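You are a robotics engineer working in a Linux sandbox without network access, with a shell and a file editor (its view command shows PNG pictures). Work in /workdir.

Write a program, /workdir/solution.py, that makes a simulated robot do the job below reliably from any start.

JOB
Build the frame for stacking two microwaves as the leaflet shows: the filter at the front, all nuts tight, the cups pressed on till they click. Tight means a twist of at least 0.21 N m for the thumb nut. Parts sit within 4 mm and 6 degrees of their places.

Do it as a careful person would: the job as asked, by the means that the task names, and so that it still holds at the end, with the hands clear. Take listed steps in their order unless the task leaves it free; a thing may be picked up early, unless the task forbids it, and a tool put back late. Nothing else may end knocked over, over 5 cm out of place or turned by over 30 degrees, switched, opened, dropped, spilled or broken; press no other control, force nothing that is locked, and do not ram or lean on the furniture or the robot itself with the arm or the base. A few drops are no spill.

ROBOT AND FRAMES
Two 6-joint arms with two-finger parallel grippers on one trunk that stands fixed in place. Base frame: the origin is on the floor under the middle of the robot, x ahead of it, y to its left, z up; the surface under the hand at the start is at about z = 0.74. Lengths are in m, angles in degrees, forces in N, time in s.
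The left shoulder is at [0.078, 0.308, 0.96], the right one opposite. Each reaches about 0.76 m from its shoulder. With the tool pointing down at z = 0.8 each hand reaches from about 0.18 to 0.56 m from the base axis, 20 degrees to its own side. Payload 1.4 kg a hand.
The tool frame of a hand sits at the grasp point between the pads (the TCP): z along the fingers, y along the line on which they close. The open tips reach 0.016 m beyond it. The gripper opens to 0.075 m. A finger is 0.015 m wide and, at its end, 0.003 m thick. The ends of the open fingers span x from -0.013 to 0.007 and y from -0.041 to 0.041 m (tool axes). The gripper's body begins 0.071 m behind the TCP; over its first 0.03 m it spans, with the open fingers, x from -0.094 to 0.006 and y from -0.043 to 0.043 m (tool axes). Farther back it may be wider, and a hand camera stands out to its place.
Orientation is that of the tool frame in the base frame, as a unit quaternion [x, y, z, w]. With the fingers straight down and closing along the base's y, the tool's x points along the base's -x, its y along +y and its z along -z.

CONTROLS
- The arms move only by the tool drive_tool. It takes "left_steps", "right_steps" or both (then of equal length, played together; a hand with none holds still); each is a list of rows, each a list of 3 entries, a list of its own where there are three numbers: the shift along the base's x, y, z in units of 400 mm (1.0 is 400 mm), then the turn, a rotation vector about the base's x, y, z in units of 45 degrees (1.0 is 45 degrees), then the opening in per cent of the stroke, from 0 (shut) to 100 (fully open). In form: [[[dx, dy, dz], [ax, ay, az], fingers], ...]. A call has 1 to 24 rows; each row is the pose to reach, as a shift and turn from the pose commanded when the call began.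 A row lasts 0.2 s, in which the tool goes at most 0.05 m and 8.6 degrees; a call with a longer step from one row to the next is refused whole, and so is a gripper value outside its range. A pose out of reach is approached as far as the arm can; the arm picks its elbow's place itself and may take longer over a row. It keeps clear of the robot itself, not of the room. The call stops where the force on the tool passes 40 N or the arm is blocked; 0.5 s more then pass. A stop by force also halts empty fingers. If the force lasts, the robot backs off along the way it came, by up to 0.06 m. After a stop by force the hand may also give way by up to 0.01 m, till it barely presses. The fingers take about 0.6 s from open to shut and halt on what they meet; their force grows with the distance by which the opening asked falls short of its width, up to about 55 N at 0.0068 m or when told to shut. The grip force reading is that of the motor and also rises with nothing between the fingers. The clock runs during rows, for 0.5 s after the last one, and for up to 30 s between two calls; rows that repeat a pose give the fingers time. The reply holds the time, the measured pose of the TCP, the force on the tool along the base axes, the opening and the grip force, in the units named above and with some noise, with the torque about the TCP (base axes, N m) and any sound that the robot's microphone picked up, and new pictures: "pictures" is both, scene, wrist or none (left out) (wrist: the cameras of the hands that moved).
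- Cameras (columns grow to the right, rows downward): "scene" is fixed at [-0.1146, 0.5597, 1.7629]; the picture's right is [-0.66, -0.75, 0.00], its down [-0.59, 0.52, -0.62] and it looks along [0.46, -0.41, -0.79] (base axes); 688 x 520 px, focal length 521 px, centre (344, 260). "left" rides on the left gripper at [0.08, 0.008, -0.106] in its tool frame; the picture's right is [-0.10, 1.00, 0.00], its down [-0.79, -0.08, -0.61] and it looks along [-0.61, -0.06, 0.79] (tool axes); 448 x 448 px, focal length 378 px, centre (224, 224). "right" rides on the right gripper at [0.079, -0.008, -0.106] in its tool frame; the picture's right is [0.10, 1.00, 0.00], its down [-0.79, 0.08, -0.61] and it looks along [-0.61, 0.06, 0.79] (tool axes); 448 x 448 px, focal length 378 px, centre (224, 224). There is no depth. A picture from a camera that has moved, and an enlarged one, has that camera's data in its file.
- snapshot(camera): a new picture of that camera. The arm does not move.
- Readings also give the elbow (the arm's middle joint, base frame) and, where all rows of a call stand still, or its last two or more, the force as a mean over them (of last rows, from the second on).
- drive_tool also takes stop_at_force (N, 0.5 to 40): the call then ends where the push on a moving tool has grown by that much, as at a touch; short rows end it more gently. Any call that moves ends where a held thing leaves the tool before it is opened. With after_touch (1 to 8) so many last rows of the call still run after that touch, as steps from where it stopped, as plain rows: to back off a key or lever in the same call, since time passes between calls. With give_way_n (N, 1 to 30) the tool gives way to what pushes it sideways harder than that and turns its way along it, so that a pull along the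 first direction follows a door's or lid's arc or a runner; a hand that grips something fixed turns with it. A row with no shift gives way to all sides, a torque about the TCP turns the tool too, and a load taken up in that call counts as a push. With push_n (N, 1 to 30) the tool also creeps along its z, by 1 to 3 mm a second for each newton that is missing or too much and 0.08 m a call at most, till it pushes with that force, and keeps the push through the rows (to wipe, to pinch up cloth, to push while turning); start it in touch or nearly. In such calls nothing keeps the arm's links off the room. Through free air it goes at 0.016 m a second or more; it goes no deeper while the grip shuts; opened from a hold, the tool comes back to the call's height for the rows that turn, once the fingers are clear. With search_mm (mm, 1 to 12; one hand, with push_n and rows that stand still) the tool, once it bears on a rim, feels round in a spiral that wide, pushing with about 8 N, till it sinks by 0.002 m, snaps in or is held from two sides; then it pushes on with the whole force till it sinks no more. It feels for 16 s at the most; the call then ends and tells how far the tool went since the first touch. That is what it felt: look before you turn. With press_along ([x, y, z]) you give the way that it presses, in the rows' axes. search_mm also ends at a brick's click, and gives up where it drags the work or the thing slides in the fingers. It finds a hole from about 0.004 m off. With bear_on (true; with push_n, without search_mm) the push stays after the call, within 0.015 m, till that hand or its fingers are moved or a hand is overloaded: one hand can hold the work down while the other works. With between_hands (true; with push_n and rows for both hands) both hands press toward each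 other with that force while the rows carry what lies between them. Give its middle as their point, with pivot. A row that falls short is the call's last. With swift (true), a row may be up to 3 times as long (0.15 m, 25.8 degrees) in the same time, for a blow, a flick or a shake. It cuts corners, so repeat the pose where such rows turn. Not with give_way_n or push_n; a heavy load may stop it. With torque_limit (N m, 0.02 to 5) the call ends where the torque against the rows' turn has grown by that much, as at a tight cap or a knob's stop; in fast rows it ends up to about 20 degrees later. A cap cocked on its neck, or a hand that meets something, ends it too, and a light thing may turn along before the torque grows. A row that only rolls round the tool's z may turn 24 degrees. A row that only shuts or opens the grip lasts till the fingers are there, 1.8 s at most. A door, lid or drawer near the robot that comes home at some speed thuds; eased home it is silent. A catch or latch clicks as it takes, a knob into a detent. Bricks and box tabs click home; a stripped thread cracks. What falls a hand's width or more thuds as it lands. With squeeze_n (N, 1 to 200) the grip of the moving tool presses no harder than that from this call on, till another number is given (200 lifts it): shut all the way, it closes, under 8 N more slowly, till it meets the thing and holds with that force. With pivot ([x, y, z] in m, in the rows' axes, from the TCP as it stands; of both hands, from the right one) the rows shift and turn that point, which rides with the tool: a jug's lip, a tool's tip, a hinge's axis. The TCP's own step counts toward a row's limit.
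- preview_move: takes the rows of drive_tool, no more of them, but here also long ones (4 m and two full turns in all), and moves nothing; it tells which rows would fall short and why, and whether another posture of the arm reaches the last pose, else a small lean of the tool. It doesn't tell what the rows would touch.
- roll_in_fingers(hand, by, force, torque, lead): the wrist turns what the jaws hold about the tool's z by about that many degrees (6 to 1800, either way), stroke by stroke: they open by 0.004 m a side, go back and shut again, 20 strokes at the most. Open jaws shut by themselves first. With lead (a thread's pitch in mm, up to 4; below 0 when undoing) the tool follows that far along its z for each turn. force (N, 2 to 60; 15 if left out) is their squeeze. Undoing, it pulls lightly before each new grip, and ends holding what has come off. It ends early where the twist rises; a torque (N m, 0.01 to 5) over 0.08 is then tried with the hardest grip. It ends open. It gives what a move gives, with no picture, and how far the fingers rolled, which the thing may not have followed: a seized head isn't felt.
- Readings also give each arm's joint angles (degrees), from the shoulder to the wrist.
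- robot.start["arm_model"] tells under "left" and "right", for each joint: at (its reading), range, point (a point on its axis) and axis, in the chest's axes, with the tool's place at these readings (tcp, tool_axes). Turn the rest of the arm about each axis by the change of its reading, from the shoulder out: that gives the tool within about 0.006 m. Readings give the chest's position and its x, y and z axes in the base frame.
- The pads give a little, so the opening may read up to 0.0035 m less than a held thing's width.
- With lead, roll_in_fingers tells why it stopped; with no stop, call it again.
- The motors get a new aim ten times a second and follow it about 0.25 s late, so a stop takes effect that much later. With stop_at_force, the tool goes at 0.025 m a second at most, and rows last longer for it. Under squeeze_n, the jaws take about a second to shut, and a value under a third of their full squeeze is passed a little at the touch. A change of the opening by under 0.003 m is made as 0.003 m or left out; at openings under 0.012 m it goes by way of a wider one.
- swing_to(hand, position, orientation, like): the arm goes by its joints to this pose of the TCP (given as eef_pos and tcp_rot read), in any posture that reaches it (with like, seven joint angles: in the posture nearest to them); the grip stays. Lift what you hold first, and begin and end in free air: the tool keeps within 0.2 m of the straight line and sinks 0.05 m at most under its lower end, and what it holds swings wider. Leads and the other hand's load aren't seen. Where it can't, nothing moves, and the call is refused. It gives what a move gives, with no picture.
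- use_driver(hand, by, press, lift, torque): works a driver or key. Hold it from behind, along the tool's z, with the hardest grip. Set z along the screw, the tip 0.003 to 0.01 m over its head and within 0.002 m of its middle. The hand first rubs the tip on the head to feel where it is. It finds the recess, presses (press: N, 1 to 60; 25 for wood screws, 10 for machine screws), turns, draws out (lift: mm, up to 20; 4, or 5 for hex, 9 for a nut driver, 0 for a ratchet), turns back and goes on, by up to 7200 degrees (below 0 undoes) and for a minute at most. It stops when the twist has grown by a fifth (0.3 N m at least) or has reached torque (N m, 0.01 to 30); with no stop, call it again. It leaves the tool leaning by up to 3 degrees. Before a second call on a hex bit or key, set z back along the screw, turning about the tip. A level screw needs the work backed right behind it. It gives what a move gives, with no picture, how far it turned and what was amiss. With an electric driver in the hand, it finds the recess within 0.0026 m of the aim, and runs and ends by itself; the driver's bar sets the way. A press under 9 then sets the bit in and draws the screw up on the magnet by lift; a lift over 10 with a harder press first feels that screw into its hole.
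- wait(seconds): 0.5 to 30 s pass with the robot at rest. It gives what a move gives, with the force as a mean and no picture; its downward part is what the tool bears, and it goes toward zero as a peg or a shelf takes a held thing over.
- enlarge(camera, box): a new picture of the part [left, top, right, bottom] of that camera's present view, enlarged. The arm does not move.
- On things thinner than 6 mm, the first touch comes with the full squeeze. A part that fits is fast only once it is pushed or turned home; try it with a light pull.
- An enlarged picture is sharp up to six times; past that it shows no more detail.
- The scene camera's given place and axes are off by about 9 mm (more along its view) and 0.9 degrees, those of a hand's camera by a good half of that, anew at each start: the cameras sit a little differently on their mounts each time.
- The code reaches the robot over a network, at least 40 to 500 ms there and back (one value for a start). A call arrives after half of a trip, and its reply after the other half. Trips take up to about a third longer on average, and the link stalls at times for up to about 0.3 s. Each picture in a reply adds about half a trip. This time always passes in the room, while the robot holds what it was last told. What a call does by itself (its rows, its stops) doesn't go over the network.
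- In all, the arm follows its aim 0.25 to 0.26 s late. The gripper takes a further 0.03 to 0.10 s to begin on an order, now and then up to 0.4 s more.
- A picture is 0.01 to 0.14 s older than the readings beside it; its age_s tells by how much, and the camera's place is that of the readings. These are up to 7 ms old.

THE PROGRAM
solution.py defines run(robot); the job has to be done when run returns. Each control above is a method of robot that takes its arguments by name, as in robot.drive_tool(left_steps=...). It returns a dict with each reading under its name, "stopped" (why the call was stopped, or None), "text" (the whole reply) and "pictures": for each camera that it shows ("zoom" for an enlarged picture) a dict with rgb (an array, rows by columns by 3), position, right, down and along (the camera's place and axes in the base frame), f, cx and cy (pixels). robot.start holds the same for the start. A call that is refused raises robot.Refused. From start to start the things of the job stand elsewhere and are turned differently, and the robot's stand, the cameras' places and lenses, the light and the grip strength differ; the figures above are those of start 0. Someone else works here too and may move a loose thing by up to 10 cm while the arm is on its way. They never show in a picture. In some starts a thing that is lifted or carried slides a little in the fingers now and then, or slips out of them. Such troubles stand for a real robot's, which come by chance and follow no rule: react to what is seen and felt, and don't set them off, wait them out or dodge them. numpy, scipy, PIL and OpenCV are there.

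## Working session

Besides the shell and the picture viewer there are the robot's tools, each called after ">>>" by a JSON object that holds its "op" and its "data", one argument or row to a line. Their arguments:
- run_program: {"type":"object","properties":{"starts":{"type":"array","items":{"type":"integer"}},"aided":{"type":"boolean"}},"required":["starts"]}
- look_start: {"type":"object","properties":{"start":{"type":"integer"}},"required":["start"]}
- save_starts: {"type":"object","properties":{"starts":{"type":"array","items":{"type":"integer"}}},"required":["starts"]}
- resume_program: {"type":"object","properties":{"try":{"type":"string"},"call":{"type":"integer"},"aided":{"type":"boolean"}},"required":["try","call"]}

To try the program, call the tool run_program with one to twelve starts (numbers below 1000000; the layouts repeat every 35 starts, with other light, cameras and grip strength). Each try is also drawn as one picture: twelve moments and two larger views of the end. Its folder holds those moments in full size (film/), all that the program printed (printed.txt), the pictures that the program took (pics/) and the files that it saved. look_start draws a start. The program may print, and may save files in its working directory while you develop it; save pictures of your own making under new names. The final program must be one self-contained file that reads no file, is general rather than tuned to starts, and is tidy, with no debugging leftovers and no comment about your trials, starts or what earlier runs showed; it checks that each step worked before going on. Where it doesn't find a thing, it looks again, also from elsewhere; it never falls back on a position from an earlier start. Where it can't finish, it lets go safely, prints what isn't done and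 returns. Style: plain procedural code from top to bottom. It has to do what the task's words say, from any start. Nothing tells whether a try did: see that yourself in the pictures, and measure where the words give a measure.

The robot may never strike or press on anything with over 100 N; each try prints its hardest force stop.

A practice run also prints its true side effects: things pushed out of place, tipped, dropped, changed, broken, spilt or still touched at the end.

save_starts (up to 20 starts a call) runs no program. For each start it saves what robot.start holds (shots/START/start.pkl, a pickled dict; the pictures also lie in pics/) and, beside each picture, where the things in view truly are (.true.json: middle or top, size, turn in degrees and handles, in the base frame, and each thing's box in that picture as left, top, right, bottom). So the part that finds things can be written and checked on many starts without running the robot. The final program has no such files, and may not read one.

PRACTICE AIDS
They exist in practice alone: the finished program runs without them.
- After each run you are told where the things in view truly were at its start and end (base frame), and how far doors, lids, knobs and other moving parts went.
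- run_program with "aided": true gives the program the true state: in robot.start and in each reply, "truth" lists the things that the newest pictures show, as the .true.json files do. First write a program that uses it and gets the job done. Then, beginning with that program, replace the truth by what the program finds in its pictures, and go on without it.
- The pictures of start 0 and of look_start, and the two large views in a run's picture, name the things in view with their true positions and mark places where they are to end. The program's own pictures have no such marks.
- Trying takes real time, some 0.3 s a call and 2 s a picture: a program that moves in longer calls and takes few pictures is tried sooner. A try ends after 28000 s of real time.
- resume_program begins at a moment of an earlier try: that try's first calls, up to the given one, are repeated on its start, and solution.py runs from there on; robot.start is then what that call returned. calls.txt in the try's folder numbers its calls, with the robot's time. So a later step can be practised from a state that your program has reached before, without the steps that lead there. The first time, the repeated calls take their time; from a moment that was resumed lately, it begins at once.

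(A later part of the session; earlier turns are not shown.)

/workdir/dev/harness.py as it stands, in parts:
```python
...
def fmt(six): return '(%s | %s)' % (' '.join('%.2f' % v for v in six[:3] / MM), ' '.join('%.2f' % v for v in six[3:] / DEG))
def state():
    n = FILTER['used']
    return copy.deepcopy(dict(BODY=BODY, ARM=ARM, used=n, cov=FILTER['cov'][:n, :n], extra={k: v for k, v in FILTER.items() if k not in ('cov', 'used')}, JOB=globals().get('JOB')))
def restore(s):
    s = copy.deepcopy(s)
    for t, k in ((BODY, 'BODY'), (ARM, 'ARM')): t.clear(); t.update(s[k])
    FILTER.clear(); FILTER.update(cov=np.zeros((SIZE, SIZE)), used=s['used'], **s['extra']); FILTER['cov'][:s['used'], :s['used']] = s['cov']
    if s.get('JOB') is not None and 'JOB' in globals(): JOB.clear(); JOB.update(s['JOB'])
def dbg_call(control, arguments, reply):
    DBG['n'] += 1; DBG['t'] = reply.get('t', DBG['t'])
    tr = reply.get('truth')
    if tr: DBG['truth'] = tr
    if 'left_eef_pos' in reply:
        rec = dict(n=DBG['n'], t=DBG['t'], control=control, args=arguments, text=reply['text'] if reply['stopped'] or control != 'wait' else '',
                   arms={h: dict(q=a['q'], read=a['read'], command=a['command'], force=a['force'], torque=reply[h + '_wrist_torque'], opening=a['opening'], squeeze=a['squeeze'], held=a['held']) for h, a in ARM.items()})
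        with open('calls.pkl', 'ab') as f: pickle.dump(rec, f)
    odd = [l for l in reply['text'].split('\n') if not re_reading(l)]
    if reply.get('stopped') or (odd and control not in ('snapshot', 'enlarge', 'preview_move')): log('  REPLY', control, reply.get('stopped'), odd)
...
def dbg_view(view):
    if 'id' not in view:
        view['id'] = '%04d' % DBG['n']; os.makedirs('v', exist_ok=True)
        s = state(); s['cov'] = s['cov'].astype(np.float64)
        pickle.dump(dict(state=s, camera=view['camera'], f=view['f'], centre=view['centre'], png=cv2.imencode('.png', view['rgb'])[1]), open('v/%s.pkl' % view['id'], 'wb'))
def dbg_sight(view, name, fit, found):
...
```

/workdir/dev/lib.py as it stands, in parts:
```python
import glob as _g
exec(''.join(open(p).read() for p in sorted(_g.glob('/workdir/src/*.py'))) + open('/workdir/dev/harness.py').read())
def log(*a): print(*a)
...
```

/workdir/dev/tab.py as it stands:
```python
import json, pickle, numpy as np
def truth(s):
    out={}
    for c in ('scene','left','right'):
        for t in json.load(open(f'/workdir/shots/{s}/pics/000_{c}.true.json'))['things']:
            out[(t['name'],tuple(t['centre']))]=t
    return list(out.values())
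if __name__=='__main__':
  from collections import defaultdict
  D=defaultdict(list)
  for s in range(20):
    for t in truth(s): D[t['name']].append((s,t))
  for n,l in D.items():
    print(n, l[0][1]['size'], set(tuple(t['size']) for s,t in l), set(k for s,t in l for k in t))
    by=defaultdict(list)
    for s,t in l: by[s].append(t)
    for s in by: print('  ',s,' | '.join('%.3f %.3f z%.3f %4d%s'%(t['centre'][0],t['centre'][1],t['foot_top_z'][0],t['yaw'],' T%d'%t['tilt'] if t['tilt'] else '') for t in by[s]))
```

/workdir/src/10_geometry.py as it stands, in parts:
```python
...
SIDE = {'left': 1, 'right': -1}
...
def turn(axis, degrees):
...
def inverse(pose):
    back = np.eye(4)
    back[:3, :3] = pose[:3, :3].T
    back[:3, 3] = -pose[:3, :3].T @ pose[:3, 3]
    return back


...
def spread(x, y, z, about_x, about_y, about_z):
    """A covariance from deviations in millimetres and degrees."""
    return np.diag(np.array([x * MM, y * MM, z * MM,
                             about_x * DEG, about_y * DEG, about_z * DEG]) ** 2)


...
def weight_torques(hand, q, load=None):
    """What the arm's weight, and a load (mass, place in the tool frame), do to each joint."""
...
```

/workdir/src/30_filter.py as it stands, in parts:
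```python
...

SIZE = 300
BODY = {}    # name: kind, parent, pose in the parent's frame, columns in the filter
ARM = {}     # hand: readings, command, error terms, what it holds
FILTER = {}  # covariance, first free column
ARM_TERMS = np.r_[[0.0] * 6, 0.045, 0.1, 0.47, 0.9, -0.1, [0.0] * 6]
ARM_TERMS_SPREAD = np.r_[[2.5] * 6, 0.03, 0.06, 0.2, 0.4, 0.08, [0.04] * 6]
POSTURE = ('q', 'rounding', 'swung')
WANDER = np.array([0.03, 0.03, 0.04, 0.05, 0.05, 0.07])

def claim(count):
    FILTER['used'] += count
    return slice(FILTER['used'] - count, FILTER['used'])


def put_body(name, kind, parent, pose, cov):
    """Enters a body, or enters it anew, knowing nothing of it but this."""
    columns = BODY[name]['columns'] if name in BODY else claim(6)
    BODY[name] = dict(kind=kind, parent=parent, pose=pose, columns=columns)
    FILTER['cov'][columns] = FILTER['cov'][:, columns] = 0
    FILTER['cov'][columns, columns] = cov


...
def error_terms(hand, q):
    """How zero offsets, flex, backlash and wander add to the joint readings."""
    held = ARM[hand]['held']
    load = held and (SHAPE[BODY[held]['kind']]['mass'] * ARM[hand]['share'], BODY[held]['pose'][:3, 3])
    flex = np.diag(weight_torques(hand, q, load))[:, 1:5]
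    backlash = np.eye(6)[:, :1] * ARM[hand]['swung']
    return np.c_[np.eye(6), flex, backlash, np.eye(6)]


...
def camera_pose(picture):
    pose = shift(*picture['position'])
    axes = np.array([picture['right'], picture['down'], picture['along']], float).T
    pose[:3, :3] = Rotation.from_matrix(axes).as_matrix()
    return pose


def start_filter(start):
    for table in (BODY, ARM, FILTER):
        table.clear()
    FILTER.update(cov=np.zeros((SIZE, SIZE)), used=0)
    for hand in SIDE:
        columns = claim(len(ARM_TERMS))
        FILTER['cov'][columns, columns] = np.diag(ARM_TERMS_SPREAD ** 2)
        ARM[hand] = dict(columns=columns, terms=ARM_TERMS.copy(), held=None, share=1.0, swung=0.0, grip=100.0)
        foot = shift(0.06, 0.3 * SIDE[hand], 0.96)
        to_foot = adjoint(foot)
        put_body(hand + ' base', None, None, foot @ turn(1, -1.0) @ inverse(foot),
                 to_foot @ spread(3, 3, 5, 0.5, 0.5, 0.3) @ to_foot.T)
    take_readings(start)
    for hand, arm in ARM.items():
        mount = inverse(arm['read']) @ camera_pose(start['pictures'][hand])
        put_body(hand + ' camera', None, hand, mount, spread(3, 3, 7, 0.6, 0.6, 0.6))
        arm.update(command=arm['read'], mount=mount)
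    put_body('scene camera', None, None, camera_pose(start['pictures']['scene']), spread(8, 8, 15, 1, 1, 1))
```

```bash
cd /workdir; python3 dev/tab.py | cut -c1-200
```

```text
stacking plate [0.52, 0.32, 0.083] {(0.52, 0.32, 0.083)} {'tilt', 'name', 'box', 'centre', 'yaw', 'size', 'foot_top_z'}
   0 0.495 0.010 z0.740  -89
   1 0.438 0.003 z0.740  -86
   2 0.449 -0.008 z0.740  -90
   3 0.450 0.118 z0.740  -91
   4 0.425 -0.010 z0.740  -89
   5 0.450 0.091 z0.740  -89
   6 0.412 0.018 z0.740  -90
   7 0.394 0.052 z0.740  -87
   8 0.477 0.050 z0.740  -89
   9 0.450 0.002 z0.740  -93
   10 0.450 0.002 z0.740  -88
   11 0.435 -0.005 z0.740  -91
   12 0.490 0.092 z0.740  -88
   13 0.441 0.005 z0.740  -88
   14 0.430 0.112 z0.740  -92
   15 0.429 -0.091 z0.740  -92
   16 0.374 -0.004 z0.740  -91
   17 0.434 0.096 z0.740  -92
   18 0.399 -0.037 z0.740  -89
   19 0.449 -0.041 z0.740  -88
air filter [0.43, 0.003, 0.048] {(0.43, 0.003, 0.048)} {'tilt', 'name', 'box', 'centre', 'yaw', 'size', 'foot_top_z'}
   0 0.263 0.022 z0.748  -94
   1 0.215 0.063 z0.748  -95
   2 0.212 -0.106 z0.748  -91
   3 0.217 0.097 z0.748  -94
   4 0.223 -0.045 z0.748  -92
   5 0.223 0.111 z0.748  -95
   6 0.182 0.015 z0.748  -88
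   7 0.185 0.109 z0.748  -89
   8 0.272 -0.027 z0.748  -87
   9 0.228 -0.063 z0.748  -82
   10 0.212 -0.039 z0.748  -89
   11 0.230 0.014 z0.748  -92
   12 0.267 0.011 z0.748  -92
   13 0.230 0.049 z0.748  -85
   14 0.205 0.096 z0.748  -89
   15 0.208 -0.093 z0.748  -92
   16 0.175 -0.062 z0.748  -93
   17 0.206 0.058 z0.748  -91
   19 0.216 -0.039 z0.748  -92
short vent panel [0.23, 0.003, 0.048] {(0.23, 0.003, 0.048)} {'tilt', 'name', 'box', 'centre', 'yaw', 'size', 'foot_top_z'}
   0 0.488 0.400 z0.748    0 | 0.506 -0.382 z0.748   -2
   1 0.492 0.398 z0.748   -2 | 0.466 -0.396 z0.748   -2
   2 0.395 0.383 z0.748    3 | 0.487 -0.410 z0.748   -2
   3 0.438 0.503 z0.748   -1 | 0.465 -0.281 z0.748   -3
   4 0.442 0.386 z0.748   -2 | 0.330 -0.410 z0.748   -2
   5 0.439 0.489 z0.748   -1 | 0.414 -0.297 z0.748   -2
   6 0.309 0.407 z0.748    0 | 0.456 -0.383 z0.748    7
   7 0.372 0.461 z0.748    1 | 0.379 -0.342 z0.748   -1
   8 0.525 0.439 z0.748    0 | 0.609 -0.339 z0.748   -1
   9 0.448 0.393 z0.748    0 | 0.387 -0.403 z0.748   -3
   10 0.351 0.401 z0.748   -2 | 0.430 -0.388 z0.748    0
   11 0.413 0.405 z0.748   -2 | 0.422 -0.410 z0.748    1
   12 0.469 0.492 z0.748    1 | 0.504 -0.295 z0.748   -1
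   13 0.503 0.395 z0.748    1 | 0.392 -0.408 z0.748    2
   14 0.438 0.500 z0.748    0 | 0.395 -0.292 z0.748   -7
   15 0.438 0.300 z0.748    0 | 0.412 -0.488 z0.748   -2
   16 0.499 0.393 z0.748    0 | 0.360 -0.402 z0.748   -3
   17 0.409 0.499 z0.748    0 | 0.440 -0.297 z0.748   -1
   18 0.393 0.357 z0.748   -1 | 0.396 -0.436 z0.748    5
   19 0.452 0.359 z0.748   -1 | 0.454 -0.442 z0.748    0
top rail [0.045, 0.437, 0.017] {(0.045, 0.437, 0.017)} {'tilt', 'name', 'box', 'centre', 'yaw', 'size', 'foot_top_z'}
   0 0.497 0.325 z0.760  -90 | 0.518 -0.307 z0.760  -92
   1 0.497 0.322 z0.760  -92 | 0.478 -0.321 z0.760  -92
   2 0.408 0.308 z0.760  -87 | 0.498 -0.335 z0.760  -92
   3 0.446 0.427 z0.760  -91 | 0.477 -0.206 z0.760  -93
   4 0.448 0.310 z0.760  -92 | 0.341 -0.336 z0.760  -92
   5 0.446 0.414 z0.760  -91 | 0.425 -0.223 z0.760  -92
   6 0.318 0.332 z0.760  -90 | 0.455 -0.308 z0.760  -83
   7 0.382 0.386 z0.760  -89 | 0.388 -0.267 z0.760  -91
   8 0.534 0.364 z0.760  -90 | 0.618 -0.264 z0.760  -91
   9 0.456 0.318 z0.760  -90 | 0.399 -0.329 z0.760  -93
   10 0.356 0.326 z0.760  -92 | 0.439 -0.314 z0.760  -90
   11 0.418 0.329 z0.760  -92 | 0.429 -0.335 z0.760  -89
   12 0.478 0.417 z0.760  -89 | 0.514 -0.220 z0.760  -91
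   13 0.514 0.321 z0.760  -89 | 0.398 -0.333 z0.760  -88
   14 0.446 0.425 z0.760  -90 | 0.413 -0.219 z0.760  -97
   15 0.447 0.225 z0.760  -90 | 0.423 -0.413 z0.760  -92
   16 0.507 0.318 z0.760  -90 | 0.373 -0.327 z0.760  -93
   17 0.418 0.424 z0.760  -90 | 0.450 -0.222 z0.760  -91
   18 0.400 0.282 z0.760  -91 | 0.398 -0.361 z0.760  -85
   19 0.459 0.284 z0.760  -91 | 0.462 -0.367 z0.760  -90
rear stop [0.036, 0.014, 0.049] {(0.036, 0.014, 0.049)} {'tilt', 'name', 'box', 'centre', 'yaw', 'size', 'foot_top_z'}
   0 0.444 0.512 z0.748  -13 | 0.259 -0.616 z0.740  -58
   1 0.770 0.434 z0.740    3 | 0.222 -0.556 z0.740  -29
   2 0.695 0.276 z0.740 -124 | 0.597 -0.553 z0.740  -91
   3 0.534 0.652 z0.748  -46 | 0.313 -0.279 z0.740  168 T90
   4 0.585 0.562 z0.740    7 | 0.626 -0.424 z0.740   81
   5 0.711 0.353 z0.740  147 | 0.673 -0.339 z0.740  173
   6 0.558 0.532 z0.740 -140
   7 0.290 0.685 z0.740  -68 | 0.656 -0.177 z0.740  142
   8 0.709 0.533 z0.740 -145 | 0.521 -0.534 z0.740    1
   9 0.457 0.606 z0.740   74 | 0.306 -0.650 z0.740  -40
   10 0.513 0.551 z0.748  173 | 0.603 -0.572 z0.748 -170
   11 0.652 0.275 z0.740    4 | 0.669 -0.517 z0.740   16
   12 0.546 0.557 z0.748  -27 | 0.441 -0.526 z0.740 -141
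   13 0.578 0.538 z0.740  102 | 0.613 -0.475 z0.740   -5
   14 0.686 0.557 z0.740  -38 | 0.487 -0.577 z0.740  104
   15 0.581 0.377 z0.748  141 | 0.596 -0.556 z0.740   -3 T90
   16 0.154 0.513 z0.740 -173
   17 0.214 0.567 z0.740   29 | 0.642 -0.321 z0.740  -50
   18 0.220 0.364 z0.740   -1 | 0.186 -0.667 z0.740 -155
   19 0.526 0.569 z0.740   -6 T90 | 0.375 -0.673 z0.740 -155
corner pillar [0.04, 0.04, 0.05] {(0.04, 0.04, 0.05)} {'tilt', 'name', 'box', 'centre', 'yaw', 'size', 'foot_top_z'}
   0 0.485 0.642 z0.740   26 | 0.642 0.497 z0.740  -77 | 0.284 -0.382 z0.740   95 | 0.461 -0.655 z0.740  165
   1 0.219 0.579 z0.740 -117 | 0.315 0.467 z0.748   24 | 0.489 -0.636 z0.740  -14 | 0.311 -0.641 z0.740  -34
   2 0.240 0.462 z0.740  -68 | 0.350 0.683 z0.740 -157 | 0.275 -0.642 z0.740   -1 | 0.686 -0.455 z0.740  177
   3 0.232 0.554 z0.740 -104 | 0.330 0.759 z0.740  -15 | 0.359 -0.519 z0.740  147 | 0.748 -0.264 z0.740   10
   4 0.613 0.462 z0.740   73 | 0.354 0.623 z0.740  -34 | 0.652 -0.507 z0.740  153 | 0.625 -0.607 z0.740   95
   5 0.368 0.733 z0.740  146 | 0.269 0.525 z0.740    2 T14 | 0.419 -0.522 z0.740 -150 | 0.354 -0.538 z0.740   -6
   6 0.443 0.623 z0.740   86 | 0.254 0.466 z0.748    6 | 0.183 -0.346 z0.740 -152 | 0.578 -0.454 z0.740 -104
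   7 0.157 0.506 z0.740  172 | 0.447 0.686 z0.740 -119 | 0.470 -0.564 z0.740    6 | 0.329 -0.602 z0.740   80
   8 0.315 0.603 z0.748  104 | 0.324 0.459 z0.740  -28 | 0.685 -0.465 z0.740   71 | 0.353 -0.548 z0.740 -164
   9 0.230 0.399 z0.740  134 | 0.267 0.470 z0.740    5 | 0.219 -0.651 z0.740  154 | 0.702 -0.513 z0.740  128
   10 0.355 0.637 z0.740  -99 | 0.283 0.635 z0.740  124 | 0.336 -0.670 z0.740  170 | 0.226 -0.394 z0.740   11
   11 0.287 0.525 z0.740 -107 T12 | 0.429 0.635 z0.740   27 | 0.491 -0.586 z0.740  117 T11 | 0.621 -0.419 z0.740  -85
   12 0.326 0.775 z0.740  120 | 0.511 0.732 z0.740   46 | 0.503 -0.545 z0.740   13 | 0.720 -0.464 z0.740    8
   13 0.245 0.365 z0.740 -117 | 0.489 0.648 z0.740 -116 | 0.326 -0.609 z0.740  -92 | 0.586 -0.605 z0.740  153
   14 0.245 0.566 z0.740 -141 T10 | 0.400 0.733 z0.740 -144 | 0.487 -0.383 z0.748 -150 | 0.391 -0.563 z0.740  -97
   15 0.613 0.463 z0.740   42 T11 | 0.211 0.329 z0.740   93 | 0.455 -0.728 z0.740 -148 | 0.611 -0.483 z0.740  171
   16 0.223 0.347 z0.740 -120 | 0.602 0.469 z0.740  166 | 0.174 -0.529 z0.740  -63 | 0.484 -0.587 z0.740 -125 T10
   17 0.305 0.752 z0.740   -7 | 0.718 0.495 z0.740 -157 | 0.240 -0.304 z0.740    2 | 0.341 -0.513 z0.740  166
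   18 0.588 0.443 z0.740   81 | 0.585 0.572 z0.740   33 | 0.397 -0.704 z0.740 -101 | 0.625 -0.515 z0.740  164
   19 0.255 0.358 z0.740   60 | 0.445 0.567 z0.740   24 | 0.278 -0.448 z0.740 -178 | 0.553 -0.634 z0.740  -23 T20
long vent panel [0.43, 0.003, 0.048] {(0.43, 0.003, 0.048)} {'tilt', 'name', 'box', 'centre', 'yaw', 'size', 'foot_top_z'}
   0 0.706 -0.015 z0.748  -93
   1 0.662 -0.039 z0.748  -92
   2 0.666 0.004 z0.748  -80
   3 0.670 0.140 z0.748  -89
   4 0.670 -0.067 z0.748  -85
   5 0.680 0.054 z0.748  -83
   6 0.625 0.003 z0.748  -92
   7 0.639 0.078 z0.748  -93
   8 0.713 0.064 z0.748  -89
   9 0.668 -0.047 z0.748  -84
   10 0.674 -0.001 z0.748  -89
   11 0.636 -0.024 z0.748  -90
   12 0.717 0.067 z0.748  -92
   13 0.655 0.022 z0.748  -89
   14 0.638 0.145 z0.748  -94
   15 0.668 -0.094 z0.748  -97
   16 0.613 -0.015 z0.748  -84
   17 0.665 0.080 z0.748  -89
   18 0.624 -0.007 z0.748  -92
   19 0.678 -0.009 z0.748  -90
thumb nut [0.029, 0.029, 0.015] {(0.029, 0.029, 0.015)} {'tilt', 'name', 'centre', 'yaw', 'size', 'foot_top_z'}
   0 0.318 0.565 z0.748  -48 | 0.394 0.549 z0.748   10
   1 0.298 0.537 z0.748  -90 | 0.369 0.555 z0.748   13
   2 0.362 0.559 z0.748  -99 | 0.411 0.545 z0.748  -92
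   3 0.310 0.645 z0.748  -91 | 0.375 0.644 z0.748  -91
   4 0.238 0.510 z0.740   91 | 0.349 0.544 z0.748  -27 T3
   5 0.237 0.643 z0.740   21 | 0.363 0.637 z0.748  -90
   6 0.182 0.461 z0.740  165 | 0.313 0.537 z0.748  -90
   7 0.229 0.603 z0.748 -152 | 0.313 0.587 z0.748  -90
   8 0.364 0.670 z0.748   -6 | 0.430 0.640 z0.747 -134 T3
   9 0.348 0.517 z0.748  -90 | 0.413 0.517 z0.748  -90
   10 0.298 0.537 z0.748  -90 | 0.363 0.537 z0.748  -90
   11 0.356 0.532 z0.748  138 | 0.404 0.540 z0.748  -92
   12 0.275 0.635 z0.748 -165 | 0.374 0.640 z0.748   36
   13 0.235 0.578 z0.740  172 | 0.345 0.535 z0.748   43
   14 0.302 0.643 z0.748  -95 | 0.367 0.637 z0.748  -95
   15 0.304 0.453 z0.737   93 T33 | 0.424 0.457 z0.748    1 T3
   16 0.248 0.537 z0.748  -90 | 0.313 0.537 z0.748  -90
   17 0.312 0.632 z0.748  -89 | 0.377 0.633 z0.748  -89
   18 0.150 0.486 z0.748   61 | 0.238 0.497 z0.748  -85
   19 0.298 0.487 z0.748  -90 | 0.363 0.487 z0.748  -90
foot cup [0.04, 0.04, 0.018] {(0.04, 0.04, 0.018)} {'tilt', 'name', 'centre', 'yaw', 'size', 'foot_top_z'}
   0 0.502 0.556 z0.748  -90
   1 0.442 0.543 z0.748   24
   2 0.501 0.544 z0.748  -92
   3 0.446 0.658 z0.748 -127
   4 0.453 0.540 z0.748  -90
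   5 0.468 0.653 z0.748   99
   6 0.403 0.540 z0.748  -90 | 0.403 0.470 z0.748  -90
   7 0.403 0.590 z0.748  -90
   8 0.506 0.621 z0.748 -102
   9 0.510 0.512 z0.748  -42
   10 0.453 0.540 z0.748  -90
   11 0.494 0.541 z0.748  -92
   12 0.454 0.628 z0.748  -89
   13 0.434 0.539 z0.748  127
   14 0.457 0.633 z0.748  -95
   15 0.512 0.479 z0.748  -13
   16 0.403 0.540 z0.748  -90 | 0.403 0.470 z0.748  -90
   17 0.442 0.647 z0.748  111
   18 0.327 0.508 z0.748  -85 | 0.324 0.431 z0.748  -97
   19 0.441 0.503 z0.748   82
```

```bash
cd /workdir; ls runs/012_start0 runs/012_start0/v runs/009_start0/* | head -120; cat dev/e3.py dev/t4.py dev/mont.py
```

```text
runs/009_start0/calls.txt
runs/009_start0/film.png
runs/009_start0/log.txt
runs/009_start0/printed.txt
runs/009_start0/solution.py

runs/009_start0/film:
00_0s.png
01_6s.png
02_11s.png
03_17s.png
04_23s.png
05_28s.png
06_40s.png
07_46s.png
08_51s.png
09_56s.png
10_62s.png
11_65s.png

runs/009_start0/pics:
000_left.json
000_left.png
000_right.json
000_right.png
000_scene.json
000_scene.png
057_left.json
057_left.png
074_left.json
074_left.png

runs/012_start0:
calls.pkl
calls.txt
film
film.png
log.txt
pics
printed.txt
solution.py
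v

runs/012_start0/v:
0004.fit
0004.pkl
0007.fit
0007.pkl
0010.fit
0010.pkl
0013.fit
0013.pkl
0016.fit
0016.pkl
0020.fit
0020.pkl
0023.fit
0023.pkl
0026.fit
0026.pkl
0029.fit
0029.pkl
0032.fit
0032.pkl
0035.fit
0035.pkl
0038.fit
0038.pkl
0041.fit
0041.pkl
0044.fit
0044.pkl
0047.fit
0047.pkl
0050.fit
0050.pkl
0053.fit
0053.pkl
0056.fit
0056.pkl
0059.fit
0059.pkl
0062.fit
0062.pkl
0065.fit
0065.pkl
0068.fit
0068.pkl
0071.fit
0071.pkl
def run(robot):
    start_filter(robot.start); h = 'left'
    go(robot, 'right', PARK)
    rng = np.random.default_rng(0)
    def raw(q, hold=1, pace=1):
        send(robot, {h: rows_to(h, arm_joints(h, ARM[h]['command']), q, pace)}, hold); call(robot, 'wait', seconds=0.5)
    for p, yaw, tilt in (((0.3, 0.23, 0.9), 0, 0), ((0.58, 0.23, 0.9), 0, 30), ((0.45, 0.05, 0.9), -80, 10)):
        q0 = arm_joints(h, shift(*p) @ pointing(yaw, tilt)); log(q0); raw(q0); q = q0.copy()
        for i in range(36):
            if i % 3 == 0: d = rng.choice([-1, 1], 6) * (i % 2 * 0.5 + 0.5)
            q = q + (d * rng.uniform(0, 1, 6) * [.4, 1.2, .6, .5, .6, .5] if i % 9 else (q0 - q) + rng.normal(size=6) * 2)
            raw(q)
    T = shift(0.4, 0.25, 0.92) @ pointing(0, 10)
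    for k in range(3):
        T = T @ shift(0.003, 0.002, 0)
        r = call(robot, 'swing_to', hand=h, position=T[:3, 3].tolist(), orientation=Rotation.from_matrix(T[:3, :3]).as_quat().tolist()); ARM[h]['command'] = T
        log('swing', ARM[h]['q'] - arm_joints(h, T)); q = arm_joints(h, T)
        for a in (3, 0, -3, 0): raw(q + a); log('  after', a, ARM[h]['q'] - q - a)
    # boundary of the body as the controller sees it
    def ok(T):
        b = ARM[h]['command']; rows = [[((X[:3, 3] - b[:3, 3]) / 0.4).tolist(), (untwist(X @ inverse(b))[3:] / (45 * DEG)).tolist(), 100] for X in T]
        return call(robot, 'preview_move', left_steps=rows)['text']
    for y, z, yaw, tilt in ((0.0, 0.785, -90, 0), (0.0, 0.785, -90, 20), (0.2, 0.785, -90, 0), (0.2, 0.80, 0, 0), (0.23, 0.80, 0, 45), (0.55, 0.77, 60, 0), (0.0, 0.85, -90, 0)):
        xs = np.arange(0.42, 0.13, -0.0125)
        Ts = [shift(x, y, z) @ pointing(yaw, tilt) for x in xs]
        own = [clearance(h, arm_joints(h, X), bundle(ROBOT_SOLIDS), tool_balls(0.075)) if joint_room(h, arm_joints(h, X)) > -50 else -9 for X in Ts]
        log('preview', y, z, yaw, tilt, ok(Ts)[:700], np.round(np.array(own) * 1000), np.round([joint_room(h, arm_joints(h, X)) for X in Ts]))
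import sys
exec(open('/workdir/dev/lib.py').read())
for run in sys.argv[1:]:
    S=[]; out=[]; t=time.time(); V=[]
    for k,i in enumerate(view_ids(run)):
        keep=state() if k else None
        v=load_view(run,i); h=v['camera'].split()[0]
        if k==0:
            prior=FILTER.get('prior') or (FILTER['cov'].copy(),{n:b['pose'] for n,b in BODY.items()},{h:a['terms'].copy() for h,a in ARM.items()})
            # label as a weak measurement
            M=relative('plate',v['camera'])[0]; A=adjoint(shift(-0.09))
            S0=[(h,{k:ARM[h][k] for k in POSTURE},dict(pose=M,information=np.linalg.inv(A@spread(4,4,15,30,30,2.5)@A.T),pull=np.zeros(6)))]
            adjust(prior,S0)
        else:
            post={hh:{kk:ARM[hh][kk] for kk in POSTURE+('opening',)} for hh in ARM}; restore(keep)
            for hh in ARM: ARM[hh].update(post[hh])
        f=match(v,'plate'); out.append('%.2f/%.1f'%(f['support'],f['surprise']))
        if f['support']>0.8:
            S.append((h,{k:ARM[h][k] for k in POSTURE},f)); V.append(i)
            if len(S)<12 or len(S)%6==0 or S[-5][0]!=h: adjust(prior,S)
    adjust(prior,S); print(run,' '.join(out),'%.0fs'%(time.time()-t))
    for h in SIDE: print(h,np.round(ARM[h]['terms'][:11],2),'cam',fmt(untwist(inverse(ARM[h]['mount'])@BODY[h+' camera']['pose'])),'base',fmt(untwist(inverse(shift(.06,.3*SIDE[h],.96))@BODY[h+' base']['pose']@shift(.06,.3*SIDE[h],.96))))
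    pickle.dump((state(),prior,S,V),open('/tmp/%s.pkl'%run,'wb'))
import sys
from PIL import Image, ImageDraw
def mont(files, out, cols=3, scale=1.0):
    ims=[Image.open(f).convert('RGB') for f in files]
    if scale!=1: ims=[m.resize((int(m.width*scale),int(m.height*scale)),Image.LANCZOS) for m in ims]
    w=max(m.width for m in ims); h=max(m.height for m in ims)
    rows=(len(ims)+cols-1)//cols
    W=Image.new('RGB',(w*min(cols,len(ims)),h*rows))
    for i,m in enumerate(ims):
        d=ImageDraw.Draw(m); d.text((3,3),files[i].split('/')[-1],fill=(255,255,0))
        W.paste(m,(w*(i%cols),h*(i//cols)))
    W.save(out)
if __name__=='__main__':
    mont(sys.argv[4:], sys.argv[1], int(sys.argv[2]), float(sys.argv[3]))
```

```bash
cd /workdir; for r in 002_start1 003_start0 004_start0 005_start0 007_start0 008_start0; do echo $r $(ls runs/$r/pics/*.png | xargs -n1 basename | tr '\n' ' '); done
```

```text
002_start1 000_left.png 000_right.png 000_scene.png
003_start0 000_left.png 000_right.png 000_scene.png 001_zoom.png 002_zoom.png 003_zoom.png 004_zoom.png 005_zoom.png 006_zoom.png 007_zoom.png
004_start0 000_left.png 000_right.png 000_scene.png 003_left.png 004_zoom.png 005_zoom.png 006_zoom.png 007_zoom.png 008_zoom.png 009_zoom.png 010_zoom.png 011_zoom.png 012_zoom.png 013_scene.png
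005_start0 000_left.png 000_right.png 000_scene.png 002_left.png 003_zoom.png 005_left.png 006_zoom.png 009_left.png 010_zoom.png 012_left.png 013_zoom.png 015_left.png 016_zoom.png 019_left.png 020_zoom.png 022_left.png 023_zoom.png 025_left.png 026_zoom.png 029_left.png 031_left.png 032_zoom.png 033_zoom.png 034_zoom.png 035_zoom.png 036_zoom.png 037_zoom.png 038_zoom.png 039_zoom.png 040_zoom.png 041_scene.png
007_start0 000_left.png 000_right.png 000_scene.png
008_start0 000_left.png 000_right.png 000_scene.png 201_left.png 212_left.png 227_left.png
```

```bash
cd /workdir; python3 dev/mont.py m.png 4 1 runs/005_start0/pics/{002,005,009,012,015,019,022,025}_left.png
```

```text
(no output)
```

View /workdir/m.png

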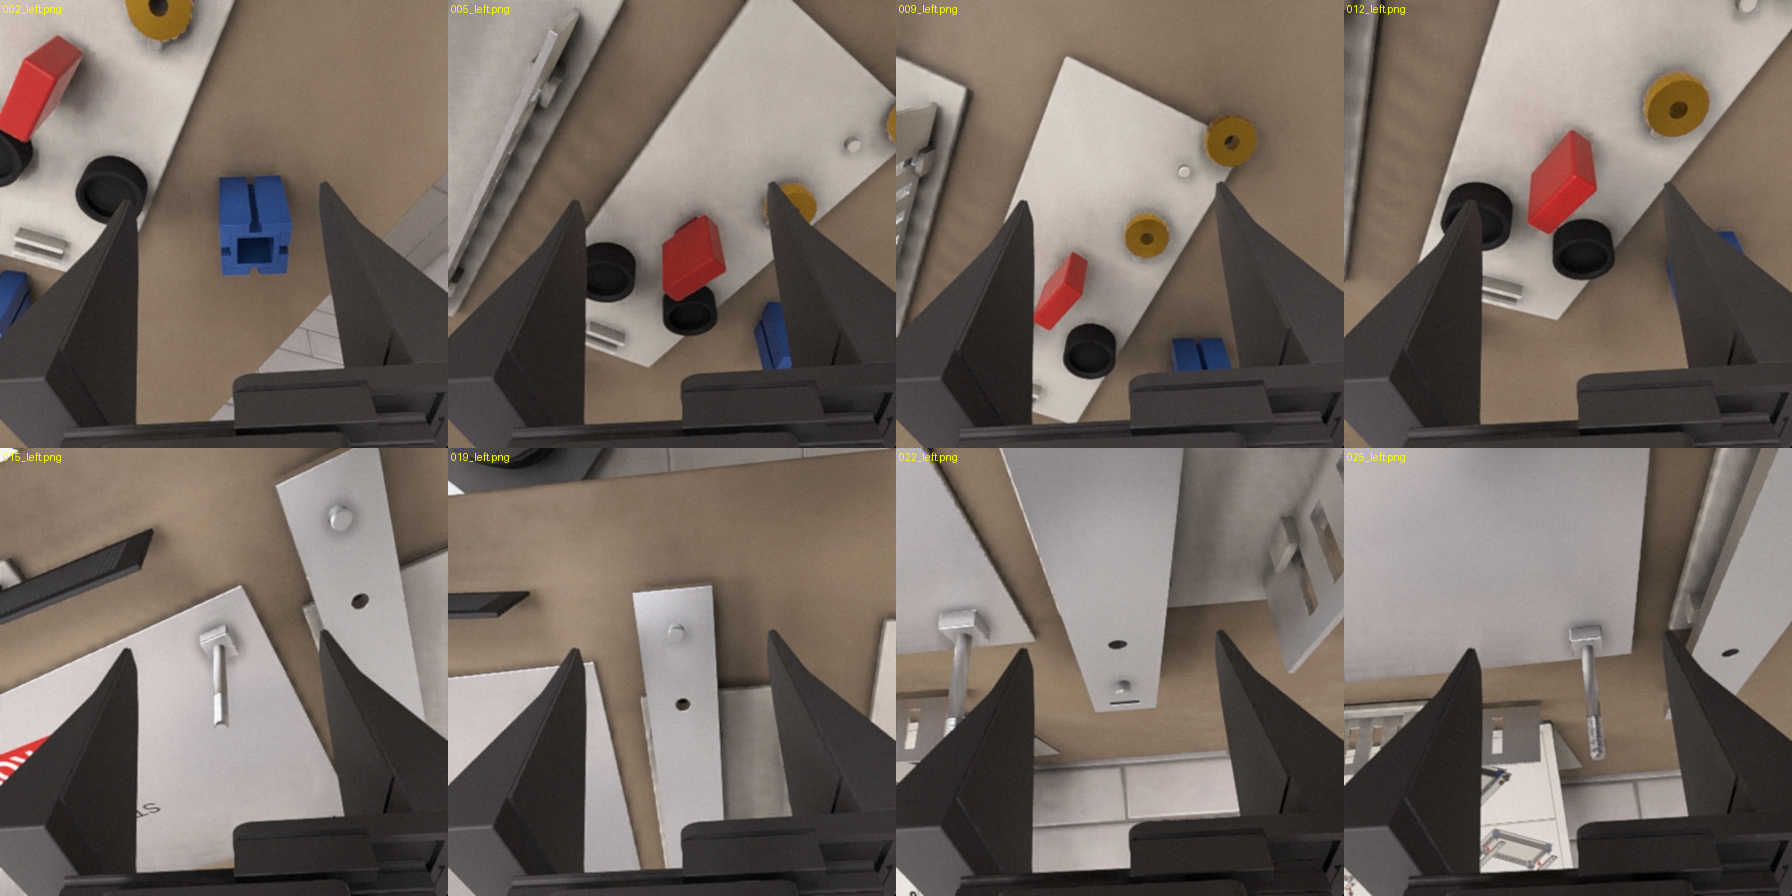

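```bash
cd /workdir; ls -l --time-style=full-iso runs/012_*/{log.txt,calls.txt,solution.py} runs/012_*/v/0004.pkl runs/012_*/v/0071.pkl | cut -c24-; tail -3 runs/012_start0/calls.txt | cut -c1-200; cat runs/012_start0/printed.txt | head; nproc; free -g
```

```text
t    1291 1970-01-01 00:00:00.000000000 +0000 runs/012_start0/calls.txt
t    2526 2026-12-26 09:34:59.419434048 +0000 runs/012_start0/log.txt
t   47502 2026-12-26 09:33:45.864822723 +0000 runs/012_start0/solution.py
t 1045963 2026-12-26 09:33:52.599417151 +0000 runs/012_start0/v/0004.pkl
t 1114231 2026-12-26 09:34:59.419434048 +0000 runs/012_start0/v/0071.pkl
t    8738 1970-01-01 00:00:00.000000000 +0000 runs/012_start2/calls.txt
t   16900 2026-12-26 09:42:02.543969248 +0000 runs/012_start2/log.txt
t   47502 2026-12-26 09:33:41.914843388 +0000 runs/012_start2/solution.py
t 1084653 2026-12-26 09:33:47.905877941 +0000 runs/012_start2/v/0004.pkl
t 1113177 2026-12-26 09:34:50.111217703 +0000 runs/012_start2/v/0071.pkl
t    5183 1970-01-01 00:00:00.000000000 +0000 runs/012_start3/calls.txt
t   10017 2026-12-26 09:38:25.791937298 +0000 runs/012_start3/log.txt
t   47502 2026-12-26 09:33:43.671682183 +0000 runs/012_start3/solution.py
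t 1092937 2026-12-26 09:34:54.244907827 +0000 runs/012_start3/v/0071.pkl
69 67.9 s drive_tool
70 69.0 s wait
71 69.1 s snapshot
Traceback (most recent call last):
  File "solution.py", line 1016, in run
    for a in (-26, -18, -12, -8, -4, 0, 4, 8, 14, 22, 32, 8, 4, 0, -4, -8, -12, -18): rec('tilt', P(-25, a, 10))
                                                                                      ~~~^^^^^^^^^^^^^^^^^^^^^^^
  File "solution.py", line 1007, in rec
    follow(robot, hand, [q], hold=2); v = snapshot(robot, hand)
2
               total        used        free      shared  buff/cache   available
Mem:               3           0           3           0           0           3
Swap:              0           0           0
```

```bash
cd /workdir; df -h . | tail -1; du -sh runs; python3 - <<'E'
import re
p='src/30_filter.py'; s=open(p).read()
s=s.replace('''SIZE = 300
BODY = {}    # name: kind, parent, pose in the parent's frame, columns in the filter
ARM = {}     # hand: readings, command, error terms, what it holds
FILTER = {}  # covariance, first free column
ARM_TERMS = np.r_[[0.0] * 6, 0.045, 0.1, 0.47, 0.9, -0.1, [0.0] * 6]
ARM_TERMS_SPREAD = np.r_[[2.5] * 6, 0.03, 0.06, 0.2, 0.4, 0.08, [0.04] * 6]
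''','''SIZE = 228
BODY = {}    # name: kind, parent, pose in the parent's frame, columns in the filter
ARM = {}     # hand: readings, command, error terms, what it holds
FILTER = {}  # covariance, free columns
ARM_TERMS = np.r_[[0.0] * 6, 0.045, 0.1, 0.3, 0.9, 0.16, -0.1, [0.0] * 6]
ARM_TERMS_SPREAD = np.r_[[2.5] * 6, 0.03, 0.06, 0.25, 0.4, 0.08, 0.08, [0.04] * 6]
''')
s=s.replace('''def claim(count):
    FILTER['used'] += count
    return slice(FILTER['used'] - count, FILTER['used'])


''','')
s=s.replace('''    columns = BODY[name]['columns'] if name in BODY else claim(6)
    BODY[name] = dict(kind=kind, parent=parent, pose=pose, columns=columns)
    FILTER['cov'][columns] = FILTER['cov'][:, columns] = 0
    FILTER['cov'][columns, columns] = cov
''','''    columns = BODY[name]['columns'] if name in BODY else FILTER['free'].pop()
    BODY[name] = dict(kind=kind, parent=parent, pose=pose, columns=columns)
    FILTER['cov'][columns] = FILTER['cov'][:, columns] = 0
    FILTER['cov'][columns, columns] = cov


def forget(name):
    FILTER['free'].append(BODY.pop(name)['columns'])
''')
s=s.replace('''    flex = np.diag(weight_torques(hand, q, load))[:, 1:5]
    backlash = np.eye(6)[:, :1] * ARM[hand]['swung']
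    return np.c_[np.eye(6), flex, backlash, np.eye(6)]
''','''    torques, each = weight_torques(hand, q, load), np.eye(6)
    return np.c_[each, np.diag(torques)[:, 1:5], each[3] * math.tanh(torques[3] / 0.3), each[0] * ARM[hand]['swung'], each]
''')
s=s.replace('''    FILTER.update(cov=np.zeros((SIZE, SIZE)), used=0)
    for hand in SIDE:
        columns = claim(len(ARM_TERMS))
''','''    count = len(ARM_TERMS)
    FILTER.update(cov=np.zeros((SIZE, SIZE)), free=[slice(i - 6, i) for i in range(SIZE, 2 * count, -6)])
    for hand, columns in zip(SIDE, (slice(0, count), slice(count, 2 * count))):
''')
s=s.replace("foot @ turn(1, -1.0) @ inverse(foot)","foot @ turn(1, -0.9) @ inverse(foot)").replace("spread(3, 3, 5, 0.5, 0.5, 0.3)","spread(3, 3, 5, 0.5, 0.4, 0.3)")
s=s.replace('''        arm.update(command=arm['read'], mount=mount)
    put_body('scene camera', None, None, camera_pose(start['pictures']['scene']), spread(8, 8, 15, 1, 1, 1))
''','''        arm.update(command=arm['read'], mount=mount, synced=False, lag=FRICTION.copy())
''')
open(p,'w').write(s)

p='dev/harness.py'; s=open(p).read()
a=s.index('def state():'); b=s.index('def dbg_call')
s=s[:a]+'''def state():
    n = max(b['columns'].stop for b in BODY.values())
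    return copy.deepcopy(dict(BODY=BODY, ARM=ARM, cov=FILTER['cov'][:n, :n][np.triu_indices(n)], used=n, free=FILTER['free'], JOB=globals().get('JOB')))
def restore(s):
    s = copy.deepcopy(s); n = s['used']
    for t, k in ((BODY, 'BODY'), (ARM, 'ARM')): t.clear(); t.update(s[k])
    C = np.zeros((SIZE, SIZE)); C[np.triu_indices(n)] = s['cov']; C = C + C.T - np.diag(np.diag(C))
    FILTER.clear(); FILTER.update(cov=C, free=s['free'])
    if s.get('JOB') is not None and 'JOB' in globals(): JOB.clear(); JOB.update(s['JOB'])
'''+s[b:]
s=s.replace("""        s = state(); s['cov'] = s['cov'].astype(np.float64)
        pickle.dump(dict(state=s, camera=view['camera'], f=view['f'], centre=view['centre'], png=cv2.imencode('.png', view['rgb'])[1]), open('v/%s.pkl' % view['id'], 'wb'))""",
"""        pickle.dump(dict(state=state(), camera=view['camera'], f=view['f'], centre=view['centre'], png=cv2.imencode('.png', view['rgb'])[1]), open('v/%s.pkl' % view['id'], 'wb'))""")
open(p,'w').write(s)
E
rm -rf runs/01[0-2]*/v; du -sh runs
```

```text
/dev/vda        252G  2.1G   80G   3% /
570M	runs
287M	runs
```

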